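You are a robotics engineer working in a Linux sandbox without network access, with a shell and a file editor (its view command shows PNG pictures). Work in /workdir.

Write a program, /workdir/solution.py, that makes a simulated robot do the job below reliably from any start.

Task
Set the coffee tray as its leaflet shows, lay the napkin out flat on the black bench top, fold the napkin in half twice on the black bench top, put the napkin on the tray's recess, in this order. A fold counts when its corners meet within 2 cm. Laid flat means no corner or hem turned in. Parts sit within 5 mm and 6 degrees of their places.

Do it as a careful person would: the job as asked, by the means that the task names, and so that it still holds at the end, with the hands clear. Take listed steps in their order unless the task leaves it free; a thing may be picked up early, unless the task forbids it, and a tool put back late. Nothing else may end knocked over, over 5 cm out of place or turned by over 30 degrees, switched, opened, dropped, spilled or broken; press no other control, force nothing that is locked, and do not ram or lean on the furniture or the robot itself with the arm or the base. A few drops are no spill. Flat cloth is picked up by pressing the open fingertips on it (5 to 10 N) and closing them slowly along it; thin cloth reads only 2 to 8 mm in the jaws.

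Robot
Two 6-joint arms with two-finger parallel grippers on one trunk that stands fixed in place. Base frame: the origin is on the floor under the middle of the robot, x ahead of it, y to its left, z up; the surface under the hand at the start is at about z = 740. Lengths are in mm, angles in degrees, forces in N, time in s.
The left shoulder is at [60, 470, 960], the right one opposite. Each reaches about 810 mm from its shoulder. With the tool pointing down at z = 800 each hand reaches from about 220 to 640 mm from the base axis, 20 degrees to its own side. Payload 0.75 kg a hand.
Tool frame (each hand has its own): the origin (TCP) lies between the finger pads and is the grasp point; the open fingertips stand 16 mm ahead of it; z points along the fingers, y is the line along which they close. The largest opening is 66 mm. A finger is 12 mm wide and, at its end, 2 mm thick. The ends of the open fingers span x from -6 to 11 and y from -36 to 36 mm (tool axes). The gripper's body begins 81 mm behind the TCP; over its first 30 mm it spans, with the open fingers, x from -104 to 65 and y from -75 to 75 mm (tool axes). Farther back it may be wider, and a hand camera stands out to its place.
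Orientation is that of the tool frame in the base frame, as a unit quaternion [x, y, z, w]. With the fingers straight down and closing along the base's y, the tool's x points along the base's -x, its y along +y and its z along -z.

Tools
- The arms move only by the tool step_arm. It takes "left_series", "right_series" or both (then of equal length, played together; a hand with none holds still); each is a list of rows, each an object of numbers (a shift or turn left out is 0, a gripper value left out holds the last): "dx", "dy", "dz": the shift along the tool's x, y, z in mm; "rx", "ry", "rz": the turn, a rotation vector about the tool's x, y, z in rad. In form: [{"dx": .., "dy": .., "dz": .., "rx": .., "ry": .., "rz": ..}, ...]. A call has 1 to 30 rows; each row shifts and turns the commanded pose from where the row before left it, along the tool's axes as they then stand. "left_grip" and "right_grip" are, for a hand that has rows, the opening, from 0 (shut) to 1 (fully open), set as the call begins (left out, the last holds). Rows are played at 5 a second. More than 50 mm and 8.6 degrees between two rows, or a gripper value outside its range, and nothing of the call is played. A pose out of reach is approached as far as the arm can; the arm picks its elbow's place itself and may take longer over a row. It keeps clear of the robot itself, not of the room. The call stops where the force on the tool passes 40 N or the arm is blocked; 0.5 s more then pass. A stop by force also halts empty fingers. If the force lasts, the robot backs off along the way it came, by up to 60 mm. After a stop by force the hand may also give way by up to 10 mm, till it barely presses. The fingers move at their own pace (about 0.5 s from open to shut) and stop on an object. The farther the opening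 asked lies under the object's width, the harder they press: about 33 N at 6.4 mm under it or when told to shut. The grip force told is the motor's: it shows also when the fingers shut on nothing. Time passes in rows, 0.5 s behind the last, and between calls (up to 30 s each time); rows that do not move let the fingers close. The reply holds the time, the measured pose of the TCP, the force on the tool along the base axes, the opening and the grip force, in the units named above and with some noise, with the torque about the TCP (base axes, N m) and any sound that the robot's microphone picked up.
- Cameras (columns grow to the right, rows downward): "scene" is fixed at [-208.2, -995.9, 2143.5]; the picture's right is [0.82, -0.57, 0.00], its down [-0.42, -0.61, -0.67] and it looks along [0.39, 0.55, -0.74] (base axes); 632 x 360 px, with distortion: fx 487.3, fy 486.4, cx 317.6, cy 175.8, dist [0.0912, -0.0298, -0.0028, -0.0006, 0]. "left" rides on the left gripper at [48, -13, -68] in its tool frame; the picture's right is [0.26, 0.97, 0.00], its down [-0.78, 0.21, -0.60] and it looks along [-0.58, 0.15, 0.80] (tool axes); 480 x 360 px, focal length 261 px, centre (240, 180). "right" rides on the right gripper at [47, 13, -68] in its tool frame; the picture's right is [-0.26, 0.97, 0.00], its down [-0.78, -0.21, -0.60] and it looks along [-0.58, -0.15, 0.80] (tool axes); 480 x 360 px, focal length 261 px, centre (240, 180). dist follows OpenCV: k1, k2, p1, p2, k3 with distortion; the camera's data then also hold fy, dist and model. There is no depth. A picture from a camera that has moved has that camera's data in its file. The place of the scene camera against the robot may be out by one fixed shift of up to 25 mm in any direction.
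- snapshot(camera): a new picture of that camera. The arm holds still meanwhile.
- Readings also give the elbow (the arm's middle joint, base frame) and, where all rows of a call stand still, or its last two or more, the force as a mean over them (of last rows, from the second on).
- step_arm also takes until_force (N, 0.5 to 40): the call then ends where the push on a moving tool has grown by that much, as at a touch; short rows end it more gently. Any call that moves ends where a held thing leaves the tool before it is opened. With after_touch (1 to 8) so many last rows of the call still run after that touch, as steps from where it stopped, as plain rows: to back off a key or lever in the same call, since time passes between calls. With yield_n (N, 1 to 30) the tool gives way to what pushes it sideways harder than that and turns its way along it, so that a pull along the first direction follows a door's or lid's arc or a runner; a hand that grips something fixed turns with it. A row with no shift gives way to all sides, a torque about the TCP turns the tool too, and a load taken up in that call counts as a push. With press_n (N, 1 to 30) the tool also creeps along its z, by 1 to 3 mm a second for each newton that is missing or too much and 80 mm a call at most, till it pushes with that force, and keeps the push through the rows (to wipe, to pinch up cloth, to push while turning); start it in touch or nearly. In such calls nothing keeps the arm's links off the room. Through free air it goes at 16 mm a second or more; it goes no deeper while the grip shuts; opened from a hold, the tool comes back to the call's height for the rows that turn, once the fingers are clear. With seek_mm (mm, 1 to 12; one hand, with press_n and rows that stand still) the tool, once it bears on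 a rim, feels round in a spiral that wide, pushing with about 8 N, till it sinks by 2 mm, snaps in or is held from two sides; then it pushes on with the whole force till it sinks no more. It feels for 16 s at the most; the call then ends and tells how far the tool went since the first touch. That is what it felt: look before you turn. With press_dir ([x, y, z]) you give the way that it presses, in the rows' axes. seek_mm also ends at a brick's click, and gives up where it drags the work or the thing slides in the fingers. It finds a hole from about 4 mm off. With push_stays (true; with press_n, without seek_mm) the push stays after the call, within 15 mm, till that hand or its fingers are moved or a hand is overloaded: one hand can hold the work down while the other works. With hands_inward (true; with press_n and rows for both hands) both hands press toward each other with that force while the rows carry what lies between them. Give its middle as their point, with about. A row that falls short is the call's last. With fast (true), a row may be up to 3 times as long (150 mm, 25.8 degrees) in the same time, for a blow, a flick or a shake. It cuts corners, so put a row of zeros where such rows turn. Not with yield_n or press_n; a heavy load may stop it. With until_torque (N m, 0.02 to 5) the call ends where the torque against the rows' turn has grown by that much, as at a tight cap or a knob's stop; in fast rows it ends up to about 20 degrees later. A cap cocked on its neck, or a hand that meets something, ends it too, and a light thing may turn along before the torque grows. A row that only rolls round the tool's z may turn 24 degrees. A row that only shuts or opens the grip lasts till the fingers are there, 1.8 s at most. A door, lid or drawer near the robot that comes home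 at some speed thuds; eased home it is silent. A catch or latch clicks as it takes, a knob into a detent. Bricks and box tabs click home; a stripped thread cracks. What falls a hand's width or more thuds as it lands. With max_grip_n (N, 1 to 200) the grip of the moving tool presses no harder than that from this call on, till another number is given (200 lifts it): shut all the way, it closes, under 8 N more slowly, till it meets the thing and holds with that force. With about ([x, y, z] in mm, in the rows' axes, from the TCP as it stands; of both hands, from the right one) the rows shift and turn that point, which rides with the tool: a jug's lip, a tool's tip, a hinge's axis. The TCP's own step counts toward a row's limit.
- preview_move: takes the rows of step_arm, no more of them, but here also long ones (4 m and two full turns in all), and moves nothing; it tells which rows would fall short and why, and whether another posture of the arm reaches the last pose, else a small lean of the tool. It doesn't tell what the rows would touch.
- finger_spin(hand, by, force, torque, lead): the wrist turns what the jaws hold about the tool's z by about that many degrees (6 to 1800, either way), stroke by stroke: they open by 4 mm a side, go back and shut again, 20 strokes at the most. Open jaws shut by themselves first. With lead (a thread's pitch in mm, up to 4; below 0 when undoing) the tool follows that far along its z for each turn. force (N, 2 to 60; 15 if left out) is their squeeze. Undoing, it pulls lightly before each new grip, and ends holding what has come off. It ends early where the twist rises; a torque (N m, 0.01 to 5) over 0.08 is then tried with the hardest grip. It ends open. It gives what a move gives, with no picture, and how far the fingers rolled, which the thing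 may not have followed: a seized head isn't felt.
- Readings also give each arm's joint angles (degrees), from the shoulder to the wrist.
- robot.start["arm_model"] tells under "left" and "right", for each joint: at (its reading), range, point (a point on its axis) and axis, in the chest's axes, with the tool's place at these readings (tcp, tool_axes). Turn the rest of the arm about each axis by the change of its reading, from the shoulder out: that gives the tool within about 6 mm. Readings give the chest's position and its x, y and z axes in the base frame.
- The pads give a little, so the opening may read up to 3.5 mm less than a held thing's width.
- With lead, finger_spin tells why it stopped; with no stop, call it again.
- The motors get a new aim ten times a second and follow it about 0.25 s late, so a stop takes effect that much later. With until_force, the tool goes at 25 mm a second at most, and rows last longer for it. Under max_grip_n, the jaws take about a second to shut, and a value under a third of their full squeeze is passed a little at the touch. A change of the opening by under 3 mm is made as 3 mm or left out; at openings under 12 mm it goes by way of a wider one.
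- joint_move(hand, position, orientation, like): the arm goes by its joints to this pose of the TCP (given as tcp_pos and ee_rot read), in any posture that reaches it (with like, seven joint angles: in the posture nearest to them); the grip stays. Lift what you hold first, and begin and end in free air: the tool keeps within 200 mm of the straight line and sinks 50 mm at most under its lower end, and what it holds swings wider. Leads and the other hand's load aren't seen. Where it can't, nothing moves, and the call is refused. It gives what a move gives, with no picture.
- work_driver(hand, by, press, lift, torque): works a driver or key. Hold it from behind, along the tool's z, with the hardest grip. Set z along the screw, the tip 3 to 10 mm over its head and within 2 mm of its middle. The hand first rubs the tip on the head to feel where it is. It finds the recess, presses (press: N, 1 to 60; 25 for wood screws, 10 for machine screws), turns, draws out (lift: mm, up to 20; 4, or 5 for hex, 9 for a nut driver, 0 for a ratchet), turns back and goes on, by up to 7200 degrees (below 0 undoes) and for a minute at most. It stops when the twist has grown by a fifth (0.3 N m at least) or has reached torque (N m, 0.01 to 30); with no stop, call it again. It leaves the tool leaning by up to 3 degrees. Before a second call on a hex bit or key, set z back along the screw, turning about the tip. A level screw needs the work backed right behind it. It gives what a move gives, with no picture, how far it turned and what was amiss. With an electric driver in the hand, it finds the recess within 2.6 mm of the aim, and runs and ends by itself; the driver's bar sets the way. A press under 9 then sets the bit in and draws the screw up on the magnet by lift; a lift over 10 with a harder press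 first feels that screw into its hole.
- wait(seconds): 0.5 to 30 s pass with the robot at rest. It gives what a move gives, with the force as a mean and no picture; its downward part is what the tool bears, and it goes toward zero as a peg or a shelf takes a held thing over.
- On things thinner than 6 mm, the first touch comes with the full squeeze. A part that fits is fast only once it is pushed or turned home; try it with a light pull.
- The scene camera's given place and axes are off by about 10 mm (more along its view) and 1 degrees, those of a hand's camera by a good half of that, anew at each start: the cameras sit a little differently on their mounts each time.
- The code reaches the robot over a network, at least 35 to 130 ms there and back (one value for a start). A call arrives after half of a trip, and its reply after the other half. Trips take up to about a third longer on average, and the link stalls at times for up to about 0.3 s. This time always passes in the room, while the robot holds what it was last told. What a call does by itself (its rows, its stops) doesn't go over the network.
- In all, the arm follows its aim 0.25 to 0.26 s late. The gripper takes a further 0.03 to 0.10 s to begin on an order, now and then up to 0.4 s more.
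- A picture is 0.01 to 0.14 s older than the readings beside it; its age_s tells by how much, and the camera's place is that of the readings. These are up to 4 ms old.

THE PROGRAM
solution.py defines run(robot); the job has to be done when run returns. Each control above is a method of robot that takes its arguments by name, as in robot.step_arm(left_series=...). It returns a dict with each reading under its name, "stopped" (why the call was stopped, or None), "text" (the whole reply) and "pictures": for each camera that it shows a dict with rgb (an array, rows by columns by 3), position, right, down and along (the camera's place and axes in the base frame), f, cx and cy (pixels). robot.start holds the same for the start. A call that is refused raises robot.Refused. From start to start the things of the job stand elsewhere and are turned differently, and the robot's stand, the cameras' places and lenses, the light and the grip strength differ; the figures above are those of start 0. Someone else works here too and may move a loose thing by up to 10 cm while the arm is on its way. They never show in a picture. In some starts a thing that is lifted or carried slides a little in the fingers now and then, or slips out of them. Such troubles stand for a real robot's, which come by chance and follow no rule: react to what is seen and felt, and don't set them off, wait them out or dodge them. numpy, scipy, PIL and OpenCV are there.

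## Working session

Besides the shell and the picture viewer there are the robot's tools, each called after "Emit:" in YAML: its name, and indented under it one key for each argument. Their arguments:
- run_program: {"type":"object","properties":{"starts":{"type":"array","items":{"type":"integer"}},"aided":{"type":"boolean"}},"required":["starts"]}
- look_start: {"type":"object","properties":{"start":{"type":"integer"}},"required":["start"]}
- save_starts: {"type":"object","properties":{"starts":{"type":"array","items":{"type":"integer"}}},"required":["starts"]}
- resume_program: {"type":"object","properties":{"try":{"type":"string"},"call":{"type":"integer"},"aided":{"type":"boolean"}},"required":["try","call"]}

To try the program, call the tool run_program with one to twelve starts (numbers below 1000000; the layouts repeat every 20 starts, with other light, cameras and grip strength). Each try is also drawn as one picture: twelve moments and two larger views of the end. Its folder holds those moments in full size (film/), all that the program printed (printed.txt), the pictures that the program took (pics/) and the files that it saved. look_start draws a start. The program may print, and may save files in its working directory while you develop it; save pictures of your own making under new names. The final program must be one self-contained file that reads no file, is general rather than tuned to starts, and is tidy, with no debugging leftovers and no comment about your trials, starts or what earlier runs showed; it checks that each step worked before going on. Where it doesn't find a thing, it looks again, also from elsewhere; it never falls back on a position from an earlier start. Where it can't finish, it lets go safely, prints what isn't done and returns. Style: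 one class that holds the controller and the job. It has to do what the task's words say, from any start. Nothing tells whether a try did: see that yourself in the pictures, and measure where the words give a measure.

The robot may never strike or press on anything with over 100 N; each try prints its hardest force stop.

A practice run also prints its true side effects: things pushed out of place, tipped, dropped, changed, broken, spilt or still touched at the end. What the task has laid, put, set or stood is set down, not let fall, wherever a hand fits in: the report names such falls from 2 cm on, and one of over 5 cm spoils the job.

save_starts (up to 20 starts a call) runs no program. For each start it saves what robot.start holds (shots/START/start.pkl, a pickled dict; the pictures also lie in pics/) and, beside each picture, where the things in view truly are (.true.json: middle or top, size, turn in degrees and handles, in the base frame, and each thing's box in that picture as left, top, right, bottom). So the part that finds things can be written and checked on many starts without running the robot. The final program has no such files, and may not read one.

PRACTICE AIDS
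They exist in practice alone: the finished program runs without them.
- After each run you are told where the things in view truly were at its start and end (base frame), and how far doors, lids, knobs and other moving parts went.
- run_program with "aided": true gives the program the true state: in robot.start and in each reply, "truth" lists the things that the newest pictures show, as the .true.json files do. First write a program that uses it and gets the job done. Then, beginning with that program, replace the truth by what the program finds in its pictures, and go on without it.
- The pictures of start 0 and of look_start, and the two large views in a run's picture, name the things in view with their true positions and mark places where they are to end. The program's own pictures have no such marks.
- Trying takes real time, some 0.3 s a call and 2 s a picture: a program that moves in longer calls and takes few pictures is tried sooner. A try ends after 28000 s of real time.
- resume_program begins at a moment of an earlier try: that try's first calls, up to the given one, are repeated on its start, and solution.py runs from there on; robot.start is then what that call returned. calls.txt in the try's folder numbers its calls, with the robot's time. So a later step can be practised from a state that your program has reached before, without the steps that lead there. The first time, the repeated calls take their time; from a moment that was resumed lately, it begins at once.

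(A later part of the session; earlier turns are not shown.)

```bash
cd /workdir; cat src/50_napkin.py src/60_cloth.py
```

```text
    # ---------------------------------------------------------------- seeing the napkin

    def on_bench(self, u, v, height=0.0):
        """A point over the bench, counted from the near right corner of its free part."""
        return self.on_tray([BENCH_FREE[0, 0] + u, BENCH_FREE[0, 1] + v, BENCH_Z + height], self.bench)

    def napkin_view(self, view):
        """Takes the other hand and all that stands on the tray out of a picture's mask."""
        view.free = self.tray_free(view)
        other = OTHER[view.camera]
        position, axes = self.pose(other)
        for piece in self.finger_pieces(self.gap[other]) + [box_corners(*box) for box in BODY_BOXES]:
            self.blank(view, view.free, position + piece @ axes.T)
        return view

    def orange(self, view):
        """How much more orange than the bench each pixel of a picture is; against the tray's oak it takes more."""
        red, green, blue = np.moveaxis(view.rgb + 8, -1, 0)
        beside = view.free.copy()
        self.blank(view, beside, self.on_tray(box_corners([*-TRAY_HALF, BENCH_Z], [*TRAY_HALF, RIM_Z])))
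        tint = np.log(red / blue)
        grey = np.clip(np.percentile(np.append(tint[beside > 0], 0.0), 15) + 0.05, -0.2, 0.15)
        return np.where(beside > 0, 0.55 * (tint - grey), np.log(red / green) - 0.4 * grey - 0.3).astype(np.float32)

    def napkin_outline(self, views, reach_over=90.0, floor=BENCH_Z):
        """The napkin's outline, running anticlockwise; which of it is in sight; its middle; the share of it that shows."""
        grid = self.on_tray(self.level_grid(BENCH_FREE[0] - [40, reach_over], BENCH_FREE[1] + [0, 40], floor + 2, 1.0), self.bench)
        orange = np.full(grid.shape[:2], np.inf)
        self.mosaic = np.zeros(grid.shape) #DEV
        for view in views:
            seen, tint = self.from_above(view, view.free, grid) > 0.99, self.from_above(view, self.orange(view), grid)
            self.mosaic = np.where((seen & (tint < orange + 0.1))[..., None], self.from_above(view, view.rgb, grid), self.mosaic) #DEV
            orange = np.where(seen, np.minimum(orange, tint), orange)
        seen = np.isfinite(orange)
        cloth = ndimage.binary_opening(seen & (orange > 0.22), iterations=1)
        contours = cv2.findContours(cloth.astype(np.uint8), cv2.RETR_EXTERNAL, cv2.CHAIN_APPROX_NONE)[0]
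        contour = max(contours, key=cv2.contourArea, default=None)
        self.picture = np.dstack([cloth, seen, np.clip(np.where(seen, orange, 0), 0, 1)]) * 255.0, grid #DEV
        if contour is None or cv2.contourArea(contour) < 300:
            return None
        columns, rows = contour[:, 0].T
        points = ndimage.gaussian_filter1d(grid[rows, columns], 1.5, axis=0, mode="wrap")
        sighted = ndimage.binary_erosion(seen, iterations=3)[rows, columns]
        run = np.r_[0.0, np.cumsum(length(np.roll(points, -1, 0) - points))]
        even = np.arange(0, run[-1], 1.0)
        points = np.stack([np.interp(even, run[:-1], column) for column in points.T], 1)
        sighted = np.interp(even, run[:-1], sighted) > 0.99
        slices = np.cross(points, np.roll(points, -1, 0))[:, 2] / 2
        middle = at_height(slices @ (points + np.roll(points, -1, 0)) / (3 * slices.sum()), floor)
        order = slice(None, None, 1 if slices.sum() > 0 else -1)
        return Record(points=at_height_all(points[order], floor), sighted=sighted[order], middle=middle,
                      share=abs(slices.sum()) / NAPKIN ** 2)

    @staticmethod
    def napkin_corners(outline, reach=45):
        """The outline's corners, each with its tip, angle, inward direction and the straight runs beside it."""
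        points, count = outline.points, len(outline.points)
        before, after = (unit(np.roll(points, k, 0) - points) for k in (20, -20))
        bend = np.degrees(np.arctan2(np.cross(after, before)[:, 2], np.sum(before * after, 1))) % 360
        corners = []
        for index in np.flatnonzero((bend == ndimage.minimum_filter1d(bend, 31, mode="wrap")) & (bend < 140)):
            if not outline.sighted[(index + np.arange(-25, 26)) % count].all():
                continue
            sides, runs = [], []
            for way in (1, -1):
                side = points[(index + way * np.arange(5, min(300, count // 2))) % count]
                near = side[:reach - 5]
                along = np.linalg.svd(near - near.mean(0), full_matrices=False)[2][0]
                along *= np.sign(along @ (near[-1] - near[0]))
                astray = length(np.cross(side - near.mean(0), along)) > 4.0 + 0.07 * np.arange(len(side))
                sides.append((near.mean(0), along))
                runs.append(5 + int(astray.argmax() if astray.any() else len(side)))
            (a, along_a), (b, along_b) = sides
            angle = np.degrees(np.arccos(np.clip(along_a @ along_b, -1, 1)))
            meet = a + along_a * np.cross(b - a, along_b)[2] / max(np.cross(along_a, along_b)[2], 0.1)
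            tip = meet if length(meet - points[index]) < 6 else points[index]
            corners.append(Record(tip=at_height(tip, BENCH_Z), angle=angle, inward=unit(along_a + along_b), runs=runs,
                                  sides=(along_a, along_b), blunt=length(meet - points[index]), index=index))
        return corners

    @staticmethod
    def frame_of(outline):
        """The least rectangle around an outline.

        It has a middle, axes (away from the robot, and to the left), sizes along these, and corners from the near right
        one anticlockwise; `tips` are the outline's outermost points toward those corners.
        """
        axes = direction(wrap(cv2.minAreaRect(outline.points[:, :2].astype(np.float32))[2], 90) + np.array([0.0, 90.0]))
        local, signs = (outline.points - outline.middle) @ axes.T, np.array([[-1, -1], [1, -1], [1, 1], [-1, 1]])
        middle, size = outline.middle + 0.5 * (local.min(0) + local.max(0)) @ axes, np.ptp(local, axis=0)
        return Record(middle=middle, axes=axes, size=size, corners=middle + 0.5 * signs * size @ axes,
                      tips=outline.points[(local @ signs.T).argmax(0)], outward=unit(signs @ axes))

    def survey_napkin(self):
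        """The napkin's outline, seen from high above by the left hand."""
        middle, ways = (self.on_bench(215, 190), (-50, 25)) if self.gap["right"] > 20 else (self.on_bench(270, 240), (-20, 40))
        ways = sorted(ways, key=lambda way: abs(wrap(way - self.heading.get("left", 0))))
        for shift, reach_over in (([0, 0, 0], 90.0), ([-60, -90, 0], 240.0), ([30, 90, 0], 240.0)):
            views = [self.napkin_view(self.look_down("left", middle + shift, 470, way)) for way in ways]
            outline = self.napkin_outline(views, reach_over)
            self.draw("survey", outline, self.napkin_corners(outline) if outline else []); self.tell("survey %.2f" % (outline.share if outline else 0), self.on_bench(0, 0)) #DEV
            if outline and outline.share > 0.06:
                return outline
        raise self.Trouble("the napkin is not to be seen")

    def outline_near(self, hand, place, distance=270.0):
        """The part of the napkin's outline that a hand sees from near a place."""
        target = place - 20 * unit(at_height(place - self.shoulder(hand), 0))
        outline = self.napkin_outline([self.napkin_view(self.look_down(hand, target, distance))])
        self.draw("near" + hand[0], outline, self.napkin_corners(outline) if outline else [], [place]); self.tell("near", self.on_bench(0, 0)) #DEV
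        return outline

    def folded_outline(self, hand, place, distance):
        """The whole outline of the folded napkin, from two close pictures or, if it lies elsewhere, from more."""
        self.use(hand)
        for _ in range(3):
            outward = bearing(place - self.shoulder(hand))
            views = [self.napkin_view(self.look_down(hand, place, distance, outward + aside)) for aside in (-35, 35)]
            outline = self.napkin_outline(views, 240.0, place[2])
            self.draw("folded", outline); self.tell("folded", self.on_bench(0, 0)) #DEV
            if outline and outline.sighted.mean() > 0.93 and length(outline.middle - place) < 70:
                return outline
            place, distance = (outline.middle if outline else place), distance + 50
        self.use("left")
        return self.survey_napkin()

    # ---------------------------------------------------------------- handling cloth

    def tip(self, hand):
        position, axes = self.pose(hand)
        return position + axes @ TIP

    def leaning(self, hand, tip, heading):
        """Tool pose with the fingertips at or near `tip`, leaning no more than the reach and the hand's slant ask for."""
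        outward = bearing(tip - self.shoulder(hand))
        roll = np.clip(outward - heading, -162, 162)
        leans = sorted(np.arange(-40.0, 95.0), key=lambda lean: abs(lean - self.slant[hand]))
        for short in np.arange(0.0, 300.0, 5.0):
            near = tip - short * direction(outward)
            for lean in leans if short == 0 else np.arange(20.0, 95.0, 3.0):
                axes = tool_axes(outward, lean) @ turn("z", roll)
                q = self.joints_for(hand, near - axes @ TIP, axes)
                if q[1] < JOINT_HIGH[1] - 3 and 32 < q[2] < 150 and abs(q[3]) < 90 and 16 < q[4] < 112:
                    if lean < 20 or self.clearance(near - axes @ TIP, axes, 0) > 4:
                        return near - axes @ TIP, axes
                    if lean > self.slant[hand]:
                        break
        return tip - axes @ TIP, axes

    def steady(self, paths):
        """Smooths joint paths over a hanging cloth's period, so that they do not set it swinging."""
        weights = np.convolve(np.full(5, 0.2), np.full(4, 0.25))
        padded = {hand: np.array([self.joints(hand)] * 7 + path + path[-1:] * 7) for hand, path in paths.items()}
        return {hand: list(np.stack([np.convolve(q, weights, "valid") for q in path.T], 1)) for hand, path in padded.items()}

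    def carry(self, ways, step=26.0, **options):
        """Leads one hand or both along waypoints, each a point and the bearing in which the held cloth leaves it."""
        marks = {}
        for hand, way in ways.items():
            rows = [np.r_[self.tip(hand), self.heading[hand]]]
            for point, inward in way:
                heading = rows[-1][3] + wrap(inward + self.twist[hand] - rows[-1][3])
                roll = heading - bearing(point - self.shoulder(hand))
                rows.append(np.r_[point, heading - 360 * np.sign(roll) * (abs(roll) > 205)])
            marks[hand] = np.array(rows)
        moves = np.array([np.diff(m, axis=0) for m in marks.values()])
        counts = np.maximum(length(moves[..., :3]) / step, np.abs(moves[..., 3]) / 7.0).max(0)
        times = np.concatenate([k + np.arange(1, n + 1) / n for k, n in enumerate(np.ceil(counts + 1e-6))])
        paths = {}
        for hand, m in marks.items():
            samples = np.stack([np.interp(times, np.arange(len(m)), column) for column in m.T], 1)
            first = self.pose(hand)[1]
            rest = spin_vector(self.leaning(hand, m[0, :3], m[0, 3])[1].T @ first)
            paths[hand] = []
            for t, row in zip(times, samples):
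                position, axes = self.leaning(hand, row[:3], row[3])
                tip, axes = position + axes @ TIP, axes @ spin(rest * max(0.0, 1 - t))
                paths[hand].append(self.joints_for(hand, tip - axes @ TIP, axes))
            self.heading[hand] = m[-1, 3]
        return self.follow(self.steady(paths), **options)

    def pivot(self, hand, axes):
        """Turns the tool about its fingertips."""
        tip, start = self.tip(hand), self.pose(hand)[1]
        rotation = spin_vector(axes @ start.T)
        turns = [spin(k * rotation) @ start for k in np.linspace(0, 1, int(length(rotation) / 7) + 2)[1:]]
        return self.follow({hand: [self.joints_for(hand, tip - now @ TIP, now) for now in turns]}, rest=3)

    def pinch_pose(self, hand, point, line):
        """Heading and tool orientation, with level jaws, that reach a point on the bench; nearly along `line`."""
        outward = bearing(point - self.shoulder(hand))
        best = None
        for change, reverse in itertools.product(sorted(range(-90, 91, 6), key=abs), (0, 180)):
            way = outward + wrap(wrap(line + change - outward, 180) + reverse)
            for tilt in sorted(range(-45, 52, 3), key=abs) if abs(way - outward) < 145 else ():
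                axes, cost = tool_axes(way, tilt), abs(tilt) + 0.5 * abs(change) + reverse / 9
                if best is not None and cost >= best[0]:
                    break
                at = point - axes @ TIP
                if (all(self.reaches(hand, at + z * UP, axes, 3) for z in (0, 30)) and self.room_beside(hand, at, axes) > 12
                        and self.clearance(at, axes, 46, (), point[2] > BENCH_Z + 3) > 5):
                    best = cost, way, axes
        return best and best[1:]

    def hover(self, hand, point, axes, gap, height=12.0):
        """Brings the fingertips down to just over a point on the bench."""
        at = point - axes @ TIP
        if length((self.tip(hand) - point)[:2]) > 60 or length(spin_vector(self.pose(hand)[1].T @ axes)) > 25:
            self.swing_to(hand, at + 50 * UP - 30 * axes[:, 2], axes, gap=gap)
        self.line_to(hand, at + (height + 14) * UP, axes, gap=gap)
        self.line_to(hand, at + (height + 1) * UP, axes, step=8, rest=2)
        self.settle(hand, at + height * UP, axes, TIP, within=(2.0, max(1.0, height / 3), 1.0), tries=4)

    def touch_down(self, hand, point, axes, gap, force):
        """Presses the fingertips on a point of the cloth."""
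        self.hover(hand, point, axes, gap)
        self.line_to(hand, point + 3 * UP - axes @ TIP, axes, step=5)
        return self.bear_down(hand, force, point[2] + 2)

    def slide(self, hand, shift, force=0.0, step=10.0, **options):
        """Moves the fingertips level by `shift`, bearing down with the given force."""
        start = self.pose(hand)
        path = self.straight(hand, start, (start[0] + shift, start[1]), step)
        return self.follow({hand: [q + self.give(hand, q, -force * UP) for q in path]}, **options)

    def pinch(self, hand, point, inward, gap=36.0, press=6.0):
        """Presses the open fingertips on the cloth and closes them slowly; tells whether they hold it.

        The pleat that they raise runs along the bearing `inward`.
        """
        pose = self.pinch_pose(hand, point, inward)
        if pose is None:
            return False
        self.heading[hand], axes = pose
        self.twist[hand] = wrap(pose[0] - inward)
        self.touch_down(hand, point, axes, gap, press)
        say = lambda tag: self.log(tag, hand, self.gap[hand], self.tip(hand) - point, self.reply[hand + "_ft_force"], round(inward), round(self.heading[hand]), round(np.degrees(np.arccos(-axes[2, 2])))) #DEV
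        say("press") #DEV
        self.set_gap(hand, 0, max_grip_n=7)
        self.set_gap(hand, 0, max_grip_n=200)
        say("firm") #DEV
        return self.holds_cloth(hand)

    def holds_cloth(self, hand):
        return 0.7 < self.gap[hand] < 15

    def let_go(self, hand, gap=36.0):
        """Opens the fingers and draws them off the cloth."""
        self.set_gap(hand, gap)
        position, axes = self.pose(hand)
        self.line_to(hand, position + [0, 0, 50] - 30 * axes[:, 2])

    def ease_off(self, hands, gap=36.0):
        """Lets go on the bench: the fingertips press as they open, which spreads their pleat again."""
        for hand in hands:
            self.bear_down(hand, 3.0, BENCH_Z + 4)
            self.set_gap(hand, gap)
        for hand in hands:
            position, axes = self.pose(hand)
            self.line_to(hand, position + 20 * UP - 5 * axes[:, 2], step=8)
            self.line_to(hand, position + 35 * UP - 60 * axes[:, 2])

    def put_down(self, hands=("left", "right")):
        """Sets down what these hands still hold of the napkin; the right hand then goes out of the way."""
        for hand in hands:
            if self.gap[hand] < 20:
                if self.holds_cloth(hand) and self.tip(hand)[2] < BENCH_Z + 20:
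                    self.ease_off([hand])
                else:
                    self.let_go(hand)
        if "right" in hands:
            self.park("right")

    def drag(self, point, shift, skim=0.0, hand="left"):
        """Draws the napkin along by the shut fingertips, which first skim up to `point` over it."""
        way = unit(shift)
        poses = [self.pinch_pose(hand, place, bearing(way)) for place in (point - skim * way, point + shift)]
        if None in poses:
            return False
        self.heading[hand], axes = max(poses, key=lambda pose: pose[1][2, 2])
        self.hover(hand, point - skim * way, axes, 0, 4.0 if skim else 12.0)
        self.line_to(hand, point + 3 * UP - axes @ TIP, axes, step=10, rest=1)
        self.bear_down(hand, 4.0, point[2] + 2)
        self.slide(hand, shift, 4.0, rest=1)
        self.line_to(hand, self.pose(hand)[0] + 45 * UP)
        return True

    def shift_napkin(self, outline, shift, hand="left", floor=BENCH_Z):
        """Draws the napkin along by the edge that leads, in line with its middle so that it does not turn."""
        offsets = outline.points - outline.middle
        edge = outline.points[np.argmax(unit(offsets) @ unit(shift))]
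        return self.drag(at_height(edge, floor) - 22 * unit(shift), shift, hand=hand)
```

```bash
cd /workdir; cat src/65_spread.py
```

```text
    # ---------------------------------------------------------------- taking hold of the napkin

    @staticmethod
    def corner_flaw(corner):
        """How unlike a true, flat corner of the napkin a corner of its outline is."""
        return min(abs(corner.angle - 89) + 3 * corner.blunt + 0.4 * max(0, 90 - min(corner.runs)), 70)

    @staticmethod
    def hold_point(corner, deeper=0.0):
        """Where both fingers land on the cloth at a corner."""
        return corner.tip + (np.clip(28 / np.tan(np.radians(corner.angle / 2)), 28, 36) + deeper) * corner.inward

    def within_reach(self, hand, corner, askew=90.0):
        pose = self.pinch_pose(hand, self.hold_point(corner), bearing(corner.inward))
        return pose is not None and abs(wrap(pose[0] - bearing(corner.inward), 180)) <= askew

    def corner_near(self, outline, spot):
        return min(self.napkin_corners(outline), key=lambda c: length(c.tip - spot) + self.corner_flaw(c), default=None)

    def take_corner(self, hand, place):
        """Looks at a place from near by, and pinches the napkin at the corner that lies there."""
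        for attempt in range(3):
            outline = self.outline_near(hand, place, 270 + 30 * attempt)
            corners = [c for c in self.napkin_corners(outline) if length(c.tip - place) < 45] if outline else []
            corners = [c for c in corners if self.within_reach(hand, c)]
            if corners:
                corner = min(corners, key=lambda c: length(c.tip - place) + 0.3 * self.corner_flaw(c))
                place = corner.tip
                self.log("corner", hand, (corner.tip - self.on_bench(0, 0))[:2].round(), round(corner.angle), corner.runs, round(self.corner_flaw(corner))) #DEV
                if self.pinch(hand, self.hold_point(corner, 4.0 * attempt), bearing(corner.inward), 36 + 4 * attempt, 6 + attempt):
                    return True
                self.let_go(hand)
        return False

    def present(self, outline):
        """Shifts the napkin until the right hand can pinch its near right corner; gives the outline then, or None."""
        for _ in range(4):
            corner = self.corner_near(outline, self.on_bench(0, 20))
            if corner is None:
                return None
            nearest = self.to_tray(outline.points, self.bench)[:, 0].min() - BENCH_FREE[0, 0]
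            if nearest > -8 and self.within_reach("right", corner, 40):
                return outline
            shift = self.on_bench(15, 25) - corner.tip
            shift[0] = max(shift[0], 5 - nearest)
            self.log("present", shift.round()) #DEV
            if not self.shift_napkin(outline, shift):
                return None
            outline = self.survey_napkin()
        return None

    def take_two_corners(self, outline, toward):
        """Pinches the near right corner with the right hand, and with the left the corner that lies that way from it."""
        first = self.corner_near(outline, self.on_bench(0, 20))
        second = self.corner_near(outline, first.tip + NAPKIN * direction(toward))
        if not 150 < length(second.tip - first.tip) < NAPKIN + 25:
            return False
        self.use("right")
        return self.take_corner("right", first.tip) and self.take_corner("left", second.tip)

    def home(self):
        """The place on the bench (u, v) where the right hand best holds the napkin's near right corner."""
        v = np.clip(95 - self.on_bench(0, 0)[1], 30, 85)
        return min(45, v - 4), v

    def trail_out(self, outline):
        """Lifts the napkin by its best corner and lays it out at length, with its lowest corner toward the right hand."""
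        holds = [(self.hold_point(c), bearing(c.inward)) for c in sorted(self.napkin_corners(outline), key=self.corner_flaw)]
        holds = [hold for hold in holds + [(outline.middle, -45.0)] if self.pinch_pose("left", *hold)]
        for point, inward in holds[:2]:
            self.log("kite", (point - self.on_bench(0, 0))[:2].round()); self.tell("from", point) #DEV
            if self.pinch("left", point, inward):
                spot = self.on_bench(*self.home()) - [50, 45, 0]
                rise = [(point + 70 * UP, inward), (at_height(0.5 * (point + self.on_bench(140, 160)), BENCH_Z + 430), 220)]
                stroke = ((15, 450), (0, 415), (0, 350), (65, 340), (400, 25), (415, 15))
                self.carry({"left": rise + [(spot + run * direction(40) + z * UP, 220) for run, z in stroke]}, rest=1)
                self.let_go("left")
                return
            self.let_go("left")

    def offered_corner(self, outline):
        """The best of the clean corners that point toward the right hand and show a good length of hem; or None."""
        corners = [c for c in self.napkin_corners(outline)
                   if self.corner_flaw(c) < 22 and abs(wrap(bearing(c.inward) - 45)) < 65]
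        return min(corners, key=lambda c: self.corner_flaw(c) + 0.1 * length(c.tip - self.on_bench(0, 0)), default=None)

    def tow(self, outline, corner):
        """Draws the napkin along until a corner of it lies at the right hand's home."""
        shift = self.on_bench(*self.home()) - self.hold_point(corner)
        self.log("tow", shift.round()) #DEV
        if unit(shift) @ corner.inward < 0.2:
            return self.drag(corner.tip + 22 * corner.inward, shift)
        return self.shift_napkin(outline, shift)

    def hem_hold(self, outline, side):
        """The last good hold on the hem that runs from the right hand's corner to its left (side 1) or right; or None."""
        origin = at_height(self.tip("right"), BENCH_Z) - 28 * direction(self.heading["right"] - self.twist["right"])
        count, height = len(outline.points), self.tip("right")[2] - BENCH_Z
        indices = (length(outline.points - origin).argmin() - side * np.arange(count * 2 // 3)) % count
        points = outline.points[indices]
        reach = length(points - origin)
        out = np.argmax(reach > 130)
        first = np.flatnonzero(((reach < 60 + 0.6 * height) | ~outline.sighted[indices])[:out])
        if not len(first):
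            return None
        detour = (np.arange(len(points)) - reach)[first[-1]:]
        last = first[-1] + np.argmax(np.append(detour > detour[0] + 22, True))
        along = unit(points - np.roll(points, 20, 0))
        straight = (np.sum(along * unit(points - origin), 1) > 0.9) & (reach < NAPKIN + 15)
        end = max(np.flatnonzero(straight[:last]).max(initial=0) - 6, out + 5)
        corner = self.corner_near(outline, points[end])
        if corner and corner.angle < 125 and length(corner.tip - points[end]) < 22 and reach[end] > 150:
            point, inward = self.hold_point(corner), bearing(corner.inward)
        else:
            inward = bearing(along[end - 4]) - 90 * side
            point = points[end - 12] + 15 * direction(inward)
        span = length(point - self.tip("right"))
        return Record(point=point, inward=inward, side=side, span=span,
                      whole=bool(span > 205 and corner and length(corner.tip - point) < 40 and self.corner_flaw(corner) < 30))

    # ---------------------------------------------------------------- laying the napkin flat

    def hoist(self, spacing, stroke, inward):
        """Lifts the napkin with both hands, and leads the right hand through a stroke with the left one beside it.

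        A row of the stroke holds u, v, the height and the bearing of the left hand.  `inward` gives, for the right and
        the left hand, the angle from that bearing at which the cloth leaves it.
        """
        left, right = self.tip("left"), self.tip("right")
        line = stroke[0][3] + wrap(bearing(left - right) - stroke[0][3])
        first = np.r_[(right - self.on_bench(0, 0))[:2], stroke[0][2], line]
        ways = {"right": [], "left": []}
        for u, v, z, line in [*np.linspace(first, stroke[0], 2 + int(abs(line - stroke[0][3]) / 25)), *stroke[1:]]:
            position, axes = self.leaning("right", self.on_bench(u, v, z), line + inward[0] + self.twist["right"])
            ways["right"].append((position + axes @ TIP, line + inward[0]))
            ways["left"].append((position + axes @ TIP + spacing * direction(line), line + inward[1]))
        self.carry(ways, rest=1)
        return all(map(self.holds_cloth, SIDE))

    def farthest(self, way):
        """How far from its home the right hand can carry the hanging napkin along a bearing."""
        for run in range(330, 0, -10):
            tip = self.on_bench(*self.home(), 300) + run * direction(way)
            if length(tip - self.shoulder("right")) < 792:
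                return run

    def lay_toward(self, spacing, inward=-135.0):
        """Lays the napkin down toward the robot, held at the near right corner and on the hem to the left of it."""
        (u, v), far, more = self.home(), self.farthest(0), 0.4 * (243 - spacing)
        stroke = ((far - 70, 325 + more), (far, 300 + more), (far, 295 + more / 2), (far, 290), (far - 50, 240), (30, 12), (0, 4))
        self.log("LAY toward", round(spacing), self.gap) #DEV
        return self.hoist(spacing, [(u + run, v, z, 90.0) for run, z in stroke], (-45.0, inward))

    def lay_sideways(self, spacing, inward):
        """Lays the napkin down toward the tray, held at the near right corner and on the hem beyond it."""
        (u, v), far, more = self.home(), self.farthest(90), 0.4 * (243 - spacing)
        stroke = ((50, 325 + more), (0, 300 + more), (0, 295 + more / 2), (0, 290), (50, 240), (150, 135), (245, 40))
        self.log("LAY sideways", round(spacing), self.gap) #DEV
        rows = [(u, v + far - run, z) for run, z in stroke]
        return self.hoist(spacing, [(*row, np.degrees(np.arcsin(np.clip((25 - row[1]) / spacing, 0, 0.7)))) for row in rows],
                          (45.0, inward))

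    def open_out(self):
        """Hangs and lays the napkin by each hem of the corner that the right hand holds, in turn.

        The hem that has hung free lies clean, so the left hand's hold moves out to the neighbouring corners.
        """
        last, self.slant["right"] = None, 28
        self.carry({"right": [(self.tip("right") + 3 * UP, self.heading["right"] - self.twist["right"])]})
        for _ in range(7):
            outline = self.survey_napkin()
            if not self.holds_cloth("right") or last and last.whole and last.side > 0 and outline.share > 0.84:
                return
            holds = [hold for side in (1, -1) if (hold := self.hem_hold(outline, side)) and hold.span > 118 - 32 * side]
            self.log("holds", [(h.side, round(h.span), h.whole) for h in holds]); self.draw("holds", outline, marks=[h.point for h in holds]) #DEV
            holds = [hold for hold in holds if not last or hold.side != last.side or hold.span > last.span + 30]
            for hold in sorted(holds, key=lambda hold: -hold.span - 60 * hold.whole * (hold.side > 0)):
                self.tell("hold", hold.point) #DEV
                if self.pinch("left", hold.point, hold.inward):
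                    break
                self.put_down(["left"])
            else:
                return
            between = self.tip("left") - self.tip("right")
            spacing, inward = min(243.0, length(between) + 20 * hold.whole), wrap(hold.inward - bearing(between))
            (self.lay_toward if hold.side > 0 else self.lay_sideways)(spacing, -135.0 * hold.side if hold.whole else inward)
            self.tell("laid", self.on_bench(0, 0)) #DEV
            self.put_down(["left"])
            last = hold

    def faults(self, outline):
        """For each corner from the near right one anticlockwise, and the hem after it: above 1 where it is not flat."""
        tips, corners = self.frame_of(outline).tips, []
        hems = length(np.roll(tips, -1, 0) - tips)
        local = outline.points[:, None] - tips
        along = unit(np.roll(tips, -1, 0) - tips)
        inside, share = np.cross(along, local)[..., 2], np.sum(along * local, -1) / hems
        sags = np.where((inside < 70) & (share > 0.25) & (share < 0.75), inside, 0).max(0)
        for tip in tips:
            corner = self.corner_near(outline, tip)
            corners.append(max(abs(corner.angle - 89) / 14, corner.blunt / 6) if corner and length(corner.tip - tip) < 15 else 3.0)
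        self.log("faults %.2f" % outline.share, np.round(corners, 1), hems.round(), sags.round(), length(tips[:2] - tips[2:]).round()) #DEV
        return np.array(corners), np.maximum((NAPKIN - hems) / 16, sags / 9)

    def smooth_out(self, outline):
        """Draws the napkin's corners outward one by one; gives its outline, and whether it lies flat."""
        drawn, best, idle = np.zeros(4), 0.0, 0
        while True:
            corners, hems = self.faults(outline)
            edges = self.to_tray(outline.points, self.bench)[:, :2].min(0) - BENCH_FREE[0]
            if max(*corners, *hems) < 1 and outline.share > 0.94 and edges.min() > -3:
                return outline, True
            best, idle = (outline.share, 0) if outline.share > best + 0.01 else (best, idle + 1)
            if idle > (3 if best > 0.92 else 1):
                return outline, False
            frame = self.frame_of(outline)
            ends = self.to_tray(frame.tips + 20 * frame.outward, self.bench)[:, :2] - BENCH_FREE[0]
            cramped = (ends.min(1) < 2) | (ends[:, 1] > 375)
            short = (np.sqrt(2) * NAPKIN - length(frame.tips - np.roll(frame.tips, 2, 0))) / 15
            need = np.minimum(corners, 3) + 0.5 * (hems + np.roll(hems, 1)) + short
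            k = int(np.argmax(need - 1.5 * drawn))
            k = next((j % 4 for j in (k, k + 2, k + 1, k + 3) if not cramped[j % 4]), k)
            drawn[k] += 1
            self.log("DRAG", k, need.round(1), cramped * 1) #DEV
            self.drag(frame.tips[k] - 18 * frame.outward[k], 26 * frame.outward[k], 30.0)
            outline = self.survey_napkin()

    def lay_flat(self):
        """Works the napkin until it lies flat, and gives its outline."""
        fresh = getattr(self, "direct", False)
        for attempt in range(24):
            self.put_down()
            outline = self.survey_napkin()
            self.mark("c%d" % self.robot.n) #DEV
            if outline.share > 0.84:
                outline, flat = self.smooth_out(outline)
                if flat:
                    return outline
            corner = self.offered_corner(outline)
            if not (corner and fresh):
                self.trail_out(outline)
                fresh = True
            elif not self.within_reach("right", corner, 30):
                fresh = self.tow(outline, corner)
            else:
                if self.take_corner("right", corner.tip):
                    self.tell("first", self.tip("right")) #DEV
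                    self.open_out()
                self.slant["right"], fresh = 0, False
        raise self.Trouble("the napkin could not be laid flat")
```

```bash
cd /workdir; cat src/70_fold.py src/80_dev.py src/90_run.py; cat exp/common.py exp/n2.py exp/n1.py
```

```text
    # ---------------------------------------------------------------- folding

    def lower_corners(self):
        """The left and right corner that lie on the bench under the held half, as the left hand sees them; or None."""
        held, corners = self.tip("left"), []
        for heading, lean, outward in ((-110, 8, 135), (-58, -27, 225)):
            self.pivot("left", spin(lean * direction(-15)) @ tool_axes(heading))
            self.heading["left"] = heading
            outline = self.napkin_outline([self.napkin_view(self.snap("left"))], reach_over=15.0)
            if outline is None:
                return None
            ahead = np.where(outline.points[:, 0] < held[0] - 50, outline.points @ direction(outward), -np.inf)
            index = int(ahead.argmax())
            self.draw("laid", outline, marks=[outline.points[index]]) #DEV
            if not outline.sighted[(index + np.arange(-8, 9)) % len(ahead)].all():
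                return None
            corners.append(outline.points[index] + 2 * direction(outward))
        self.tell("view", self.on_bench(0, 0)); self.log("lower", (np.array(corners) - self.on_bench(0, 0))[:, :2].round().tolist(), round(length(corners[0] - corners[1]))) #DEV
        return corners

    def fold_once(self, spacing=250.0):
        """Folds the napkin, held by its near corners, by laying down its lower half and turning back over it."""
        for attempt, splay in enumerate((45.0, 25.0, 60.0)):
            stroke = ((50, 200), (0, 305), (0, 300), (0, 295), (50, 240), (165, 125))
            if not self.hoist(spacing, [(u, self.home()[1], z, 90.0) for u, z in stroke], (-splay, splay - 180)):
                return False
            corners = self.lower_corners()
            if corners and abs(length(corners[0] - corners[1]) - NAPKIN) < 18 + 5 * attempt:
                break
        else:
            corners = None
        self.mark("view%d" % self.robot.n) #DEV
        if corners is None:
            if self.lay_toward(spacing):
                self.ease_off(SIDE)
            return False
        middle, line = np.mean(corners, 0), bearing(corners[0] - corners[1])
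        for stroke, step in ((((125, 115), (100, 92), (75, 70)), 26.0), (((60, 58), (45, 45), (32, 20), (27, 7)), 14.0)):
            self.carry({hand: [(middle + back * direction(line - 90) - side * spacing / 2 * direction(line) + z * UP,
                                line - 90 + 45 * side) for back, z in stroke] for hand, side in SIDE.items()}, step, rest=2)
        self.tell("down", self.on_bench(0, 0)) #DEV
        held = all(map(self.holds_cloth, SIDE))
        self.ease_off(SIDE)
        return held

    def folded_to(self, outline, size):
        """Whether an outline is a clean rectangle of this size."""
        frame = self.frame_of(outline)
        missing = length(frame.corners - frame.tips)
        self.log("SHAPE", frame.size.round(), missing.round(), "fill %.3f" % (outline.share * NAPKIN ** 2 / frame.size.prod()), "turn", round(bearing(frame.axes[0])), "true", self.corner_gaps()) #DEV
        return bool(np.all(np.abs(frame.size - size) < 14) and missing.max() < 22)

    def fold_again(self, outline):
        """Folds the strip in half: lifted by its middle line, its halves hang side by side and are laid down together."""
        frame = self.frame_of(outline)
        point, way = frame.middle + [-10, 3] @ frame.axes, bearing(frame.axes[0])
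        if not self.pinch("left", point, way, getattr(self, "gap2", 56), 7):
            return False
        self.tell("mid", self.on_bench(0, 0)) #DEV
        stroke = ((330, 190), (250, 124), (80, 15), (50, 8))
        self.carry({"left": [(point + 120 * UP, way), (point + 190 * UP, way), (self.on_bench(120, *stroke[0]), 0)]}, rest=2)
        self.tell("hang", self.on_bench(0, 0)) #DEV
        self.carry({"left": [(self.on_bench(120, v, z), 0) for v, z in stroke[1:]]}, rest=2)
        held = self.holds_cloth("left")
        self.let_go("left")
        return held

    def fold_twice(self, outline):
        """Folds the flat napkin twice; gives its outline then, or None where a fold has gone amiss."""
        outline = self.present(outline)
        if not (outline and self.take_two_corners(outline, 90) and self.fold_once()):
            return None
        self.put_down()
        self.mark("f1_%d" % self.robot.n) #DEV
        outline = self.folded_outline("left", self.on_bench(110, 180), 350)
        if not (self.folded_to(outline, (NAPKIN / 2, NAPKIN)) and self.fold_again(outline)):
            return None
        self.mark("f2_%d" % self.robot.n) #DEV
        outline = self.folded_outline("left", self.on_bench(125, 120), 270)
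        self.look_down("left", self.frame_of(outline).corners[3] + [20, -20, 0], 170) #DEV
        return outline if self.folded_to(outline, NAPKIN / 2) else None

    # ---------------------------------------------------------------- the napkin's way to the tray

    def lift_to_recess(self, hand, outline):
        """Takes the folded napkin by the crease that faces the tray, and draws it over the rim into the recess."""
        frame = self.frame_of(outline)
        back, crease, left = frame.axes[1], bearing(frame.axes[0]), direction(90 + self.estimate[TRAY_POSE][2])
        point = frame.middle - (frame.size[1] / 2 - 20) * back
        goal = self.on_tray([RECESS_U, -36.0, RECESS_Z])
        if not self.pinch(hand, point, crease, 40, 10):
            self.let_go(hand)
            return
        way = bearing(left) - 90
        self.carry({hand: [(point + 30 * UP - 10 * back, crease), (point + 50 * UP - 35 * back, crease),
                           (goal + 70 * left + 42 * UP, way)]}, rest=1)
        self.carry({hand: [(goal + 15 * left + 20 * UP, way), (goal + 10 * UP, way)]}, step=14, rest=2)
        self.let_go(hand)

    def put_in_recess(self, outline):
        """Brings the folded napkin to the middle of the recess; tells whether it lies there, still folded."""
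        middle = self.on_tray([RECESS_U, 0.0, RECESS_Z])
        hand = "left" if length((middle - self.shoulder("left"))[:2]) < 670 else "right"
        for attempt in range(5):
            self.use(hand)
            off = self.to_tray(outline.middle)[:2] - [RECESS_U, 0.0]
            self.log("OFF", off.round()) #DEV
            if length(off) < 14 + 2 * attempt:
                return True
            if off[1] > TRAY_HALF[1] - 30:
                self.lift_to_recess(hand, outline)
            else:
                self.shift_napkin(outline, at_height(middle - outline.middle, 0), hand, RECESS_Z)
            outline = self.folded_outline(hand, middle, 280)
            if not self.folded_to(outline, NAPKIN / 2):
                return False
        return False

    def do_napkin(self):
        """Lays the napkin flat, folds it and puts it on the tray, beginning anew where a step goes amiss."""
        for attempt in range(5):
            self.done = [step for step in self.done if step in PARTS]
            outline = self.lay_flat()
            self.done.append("flat")
            self.mark("flat%d" % self.robot.n) #DEV
            outline = self.fold_twice(outline)
            if outline:
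                self.done.append("folded")
                if self.put_in_recess(outline):
                    self.done.append("placed")
                    return
        raise self.Trouble("the napkin's folds did not come out")

    # ---------------------------------------------------------------- the whole job

    def leave(self):
        """Sets down whatever the hands still hold, and takes them clear."""
        for hand in SIDE:
            if 15 < self.gap[hand] < OPENING - 4 and self.reply[hand + "_gripper_force"] > 5:
                self.line_to(hand, at_height(self.pose(hand)[0], BENCH_Z + 15), step=6, until_force=12)
                self.release(hand, OPENING)
        if self.estimate[TRAY_POSE].any():
            self.put_down()
        self.park("left")

    def work(self):
        """Does the job, and prints how it stands."""
        try:
            self.locate_tray()
            for hand in SIDE:
                self.calibrate_arm(hand)
                self.park(hand)
            self.set_tray()
            self.do_napkin()
        except (self.Trouble, self.robot.Refused) as trouble:
            print("Stopped:", trouble)
        self.leave()
        steps = {**{name: "setting the " + name for name in PARTS}, "flat": "laying the napkin flat",
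                 "folded": "folding the napkin", "placed": "putting the napkin on the recess"}
        undone = [words for step, words in steps.items() if step not in self.done]
        print("Not done: %s." % ", ".join(undone) if undone else "The tray is set, and the folded napkin lies on its recess.")
    def log(self, *a): #DEV
        print("%6.1f #%d" % (self.reply.get("time_s", 0), getattr(self.robot, "n", 0)), *a, file=open("log.txt", "a")) #DEV
    def peek(self, tag, camera="scene"): #DEV
        r = self.robot.snapshot(camera=camera) #DEV
        cv2.imwrite("peek_%03d_%s.png" % (self.robot.n, tag), np.asarray(r["pictures"][camera]["rgb"])[..., ::-1]) #DEV
        for t in r.get("truth") or []: #DEV
            if t["name"] == "napkin": self.log("TRUTH", tag, np.array(t["own_corners"]).astype(int).tolist(), t["lies_open"], t["top_z"]) #DEV
    def mark(self, tag, **extra): #DEV
        save(self, self.robot, tag, **extra) #DEV
    def draw(self, tag, outline, corners=(), marks=()): #DEV
        im, grid = self.picture #DEV
        im = np.where(im[..., 1:2] > 0, self.mosaic[..., ::-1] * 1.3, 0).clip(0, 255).astype(np.uint8).copy() #DEV
        px = lambda p: tuple(int(round(v)) for v in (self.to_tray(p) - self.to_tray(grid[0, 0]))[1::-1]) #DEV
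        for p, s in zip(outline.points[::3], outline.sighted[::3]) if outline else (): cv2.circle(im, px(p), 0, (0, 255, 0) if s else (255, 0, 255)) #DEV
        for k in corners: #DEV
            cv2.line(im, px(k.tip), px(k.tip + 22 * k.inward), (255, 255, 0)) #DEV
            cv2.putText(im, "%d %d/%d" % (k.angle, *k.runs), px(k.tip), 0, 0.45, (255, 255, 255)) #DEV
        for p in marks: cv2.circle(im, px(p), 3, (255, 0, 0), -1) #DEV
        cv2.imwrite("map_%03d_%s.png" % (self.robot.n, tag), im) #DEV
    def truth(self, name="napkin"): #DEV
        return next((t for t in self.reply.get("truth") or [] if name in t["name"]), None) #DEV
    def tell(self, tag, origin=(0, 0, 0)): #DEV
        t = self.truth() #DEV
        if t: self.log("TRUTH", tag, (np.array(t["own_corners"]) - origin).astype(int).tolist(), t["lies_open"], t["top_z"]) #DEV
    def true_part(self, name): #DEV
        LONG = dict(glass='small water glass', dish='brass candle dish', pumpkin='mini pumpkin', pot='red sugar pot', jug='little cream jug', saucer='little saucer', cup='green coffee cup', lid='wooden sugar lid', candle='night light candle') #DEV
        t, tray = self.truth(LONG[name]), self.truth("oak coffee tray") #DEV
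        if tray: self.true_tray = tray #DEV
        if not t or not hasattr(self, "true_tray"): return None #DEV
        yaw = t["yaw"] + {"jug": 180, "pumpkin": 90}.get(name, 0) #DEV
        c = np.array([*t["centre"][:2], t["foot_top_z"][0]]) - (8.5 * direction(yaw) if name == "cup" else 0) #DEV
        ty = wrap(self.true_tray["yaw"], 90) #DEV
        return self.on_tray(self.to_tray(c, [*self.true_tray["centre"][:2], ty])), yaw - ty + self.estimate[36], t["tilt"] #DEV
    def miss_of(self, part): #DEV
        t = self.true_part(part.name) #DEV
        return t and "%s y%s t%d" % ((t[0] - part.foot).round(1), "" if part.yaw is None else round(wrap(t[1] - part.yaw, PARTS[part.name].period)), t[2]) #DEV
    def check_parts(self): #DEV
        for n, p in self.parts.items(): #DEV
            t = self.true_part(n) #DEV
            if t and (length(t[0] - p.foot) > 4.5 or t[2] > 3): self.log("!! OFF", n, self.miss_of(p)) #DEV
    def corner_gaps(self): #DEV
        t = self.truth() #DEV
        if t: C = np.array(t["own_corners"]); return sorted(round(length(a - b)) for a, b in itertools.combinations(C, 2)) #DEV


def run(robot):
    CoffeeTrayJob(robot).work()
class X:
    def __init__(s,J,robot): s.J=J; s.robot=robot; s.ty=round((J.estimate[35]+72)/100)*100-72
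    def W(s,p):
        "truth -> calibrated world"
        return s.J.on_tray(np.array(p,float)-[460,s.ty,0])
    def tc(s): return s.W(s.J.truth()['own_corners'])
    def uv(s,tag):
        J=s.J; o=J.on_bench(0,0); t=J.truth(); J.log(tag,(s.tc()-o).round().astype(int).tolist(),t['lies_open'],t['top_z']-740,'tips',[(J.tip(h)-o).round().astype(int).tolist() for h in('right','left')],[J.gap[h] for h in('right','left')])
def begin(robot):
    "calibrated job with virtual parts"
    import os,json
    robot=Rec(robot)
    if os.environ.get('DRY'):
        J,_=restore(CoffeeTrayJob,robot,*os.environ['DRY'].split())
        return J,X(J,robot)
    key=lambda s:'%.0f %.0f %.0f'%tuple(np.round(s['pictures']['scene']['position']))
    known=json.load(open('/workdir/dev/cal.json'))
    if key(robot.start) in known:
        J,_=restore(CoffeeTrayJob,robot,known[key(robot.start)],'cal'); J.note(robot.start); J.command=dict(J.reading); J.adrift=set(SIDE); J.heading={}
        J.park('right')
    else:
        J=CoffeeTrayJob(robot); J.locate_tray()
        for h in SIDE: J.calibrate_arm(h); J.park(h)
        J.done=list(PARTS); J.parts={n:J.place_of(n) for n in PARTS}; J.mark('cal')
    return J,X(J,robot)
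def variant():
    import os
    L=open('/workdir/dev/queue.txt').read().split('\n')
    if not os.environ.get('DRY'): open('/workdir/dev/queue.txt','w').write('\n'.join(L[1:]))
    return L[0].split()
def spread4(x,tag):
    C=x.tc(); x.uv(tag); x.J.log(tag,'SPREAD',round(max(length(a-b) for a in C for b in C)))
exec(open('/workdir/exp/common.py').read())
class Budget(Exception): pass
LIMIT=[170]
_survey=CoffeeTrayJob.survey_napkin
def survey(J):
    o=_survey(J)
    if J.robot.n>LIMIT[0]: raise Budget()
    return o
CoffeeTrayJob.survey_napkin=survey
def run(robot):
    import traceback
    J,x=begin(robot); J.direct=int(abs(robot.start['pictures']['scene']['position'][0]))%3==0; J.log('TY',x.ty,J.direct)
    import os
    if os.environ.get('DRY'): CoffeeTrayJob.smooth_out=lambda J,o:(o,False); LIMIT[0]=120
    try: J.lay_flat(); J.mark('flat%d'%J.robot.n); J.log('RESULT flat')
    except Budget: J.log('RESULT budget')
    except Exception: J.log('RESULT',traceback.format_exc()[-600:])
exec(open('/workdir/exp/common.py').read())
class Budget(Exception): pass
LIMIT=[430]
_put_down=CoffeeTrayJob.put_down
def put_down(J):
    if J.robot.n>LIMIT[0]: raise Budget()
    _put_down(J)
CoffeeTrayJob.put_down=put_down
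def run(robot):
    import traceback
    J,x=begin(robot); J.gap2=(50,56)[int(abs(robot.start['left_tcp_pos'][0])*10)%2]; J.log('TY',x.ty,'gap2',J.gap2)
    try: J.do_napkin(); J.log('RESULT done')
    except Budget: J.log('RESULT budget')
    except Exception: J.log('RESULT',traceback.format_exc()[-600:])
    LIMIT[0]=9999; J.leave()
```

```bash
cd /workdir; cat dev/seq.py; cat dev/go.sh; ls runs | tail -30
```

```text
"seq.py RUN : one line per start with the sequence of events"
import sys,glob,re
for d in sorted(glob.glob('/workdir/runs/%s_*'%sys.argv[1])):
    o=[]
    for l in open(d+'/log.txt'):
        m=re.match(r'\s*[\d.]+ #(\d+) (.*)',l)
        if not m: continue
        n,t=m[1],m[2]
        if t.startswith('TY'): o.append('ty'+t.split()[1])
        elif t.startswith('TRUTH survey'): last=t; o.append('%d/%d'%(float(t.split()[2])*100,float(t.split()[-2])*100))
        elif t.startswith('CHECKPOINT c') and not t.startswith('CHECKPOINT cal'): o.append('@'+n)
        elif t.startswith('kite'): o.append('K')
        elif t.startswith('tow'): o.append('tow')
        elif t.startswith('TRUTH first') or t.startswith('TRUTH hold') or t.startswith('TRUTH from'): C=eval(t[t.index('[['):t.index(']]')+2]); D=[int((c[0]**2+c[1]**2)**.5) for c in C]; o.append('(c%d:%d)'%(D.index(min(D)),min(D)))
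        elif t.startswith('tail'): o.append('T'+t.split()[-2])
        elif t.startswith('firm'): o.append(t.split()[1][0]+('+' if .7<float(t.split()[2])<15 else '-'))
        elif t.startswith('LAY'): o.append('<'+t.split()[1][0].upper()+t.split()[2]+'>')
        elif t.startswith('DRAG'): o.append('d'+t.split()[1])
        elif t.startswith('present'): o.append('P')
        elif t.startswith('CHECKPOINT flat'): o.append('FLAT@'+n)
        elif t.startswith('lower'): o.append('low'+t.split()[-1])
        elif t.startswith('SHAPE'): o.append('S'+t.split('true')[1].replace(' ',''))
        elif t.startswith('OFF'): o.append(t.replace(' ',''))
        elif t.startswith('STOPPED'): o.append('STOP')
        elif t.startswith('RESULT'): o.append(t[:40])
    print(d.split('_')[-1],' '.join(o))
#!/bin/bash
# go.sh exp/X.py : build and dry-run on a flat napkin
cd /workdir; python3 dev/build.py $1; DRY="048_start7 flat" timeout 500 python3 dev/dry.py 048_start7 158 2>&1 | tail -${2:-4}
082_start7
083_start7
084_start7
085_start7
086_start7
087_start7
088_start0
088_start1
088_start10
088_start11
088_start12
088_start13
088_start2
088_start3
088_start33
088_start4
088_start5
088_start7
089_start0
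089_start1
089_start10
089_start11
089_start12
089_start2
089_start3
089_start4
089_start5
089_start6
089_start7
089_start9
```

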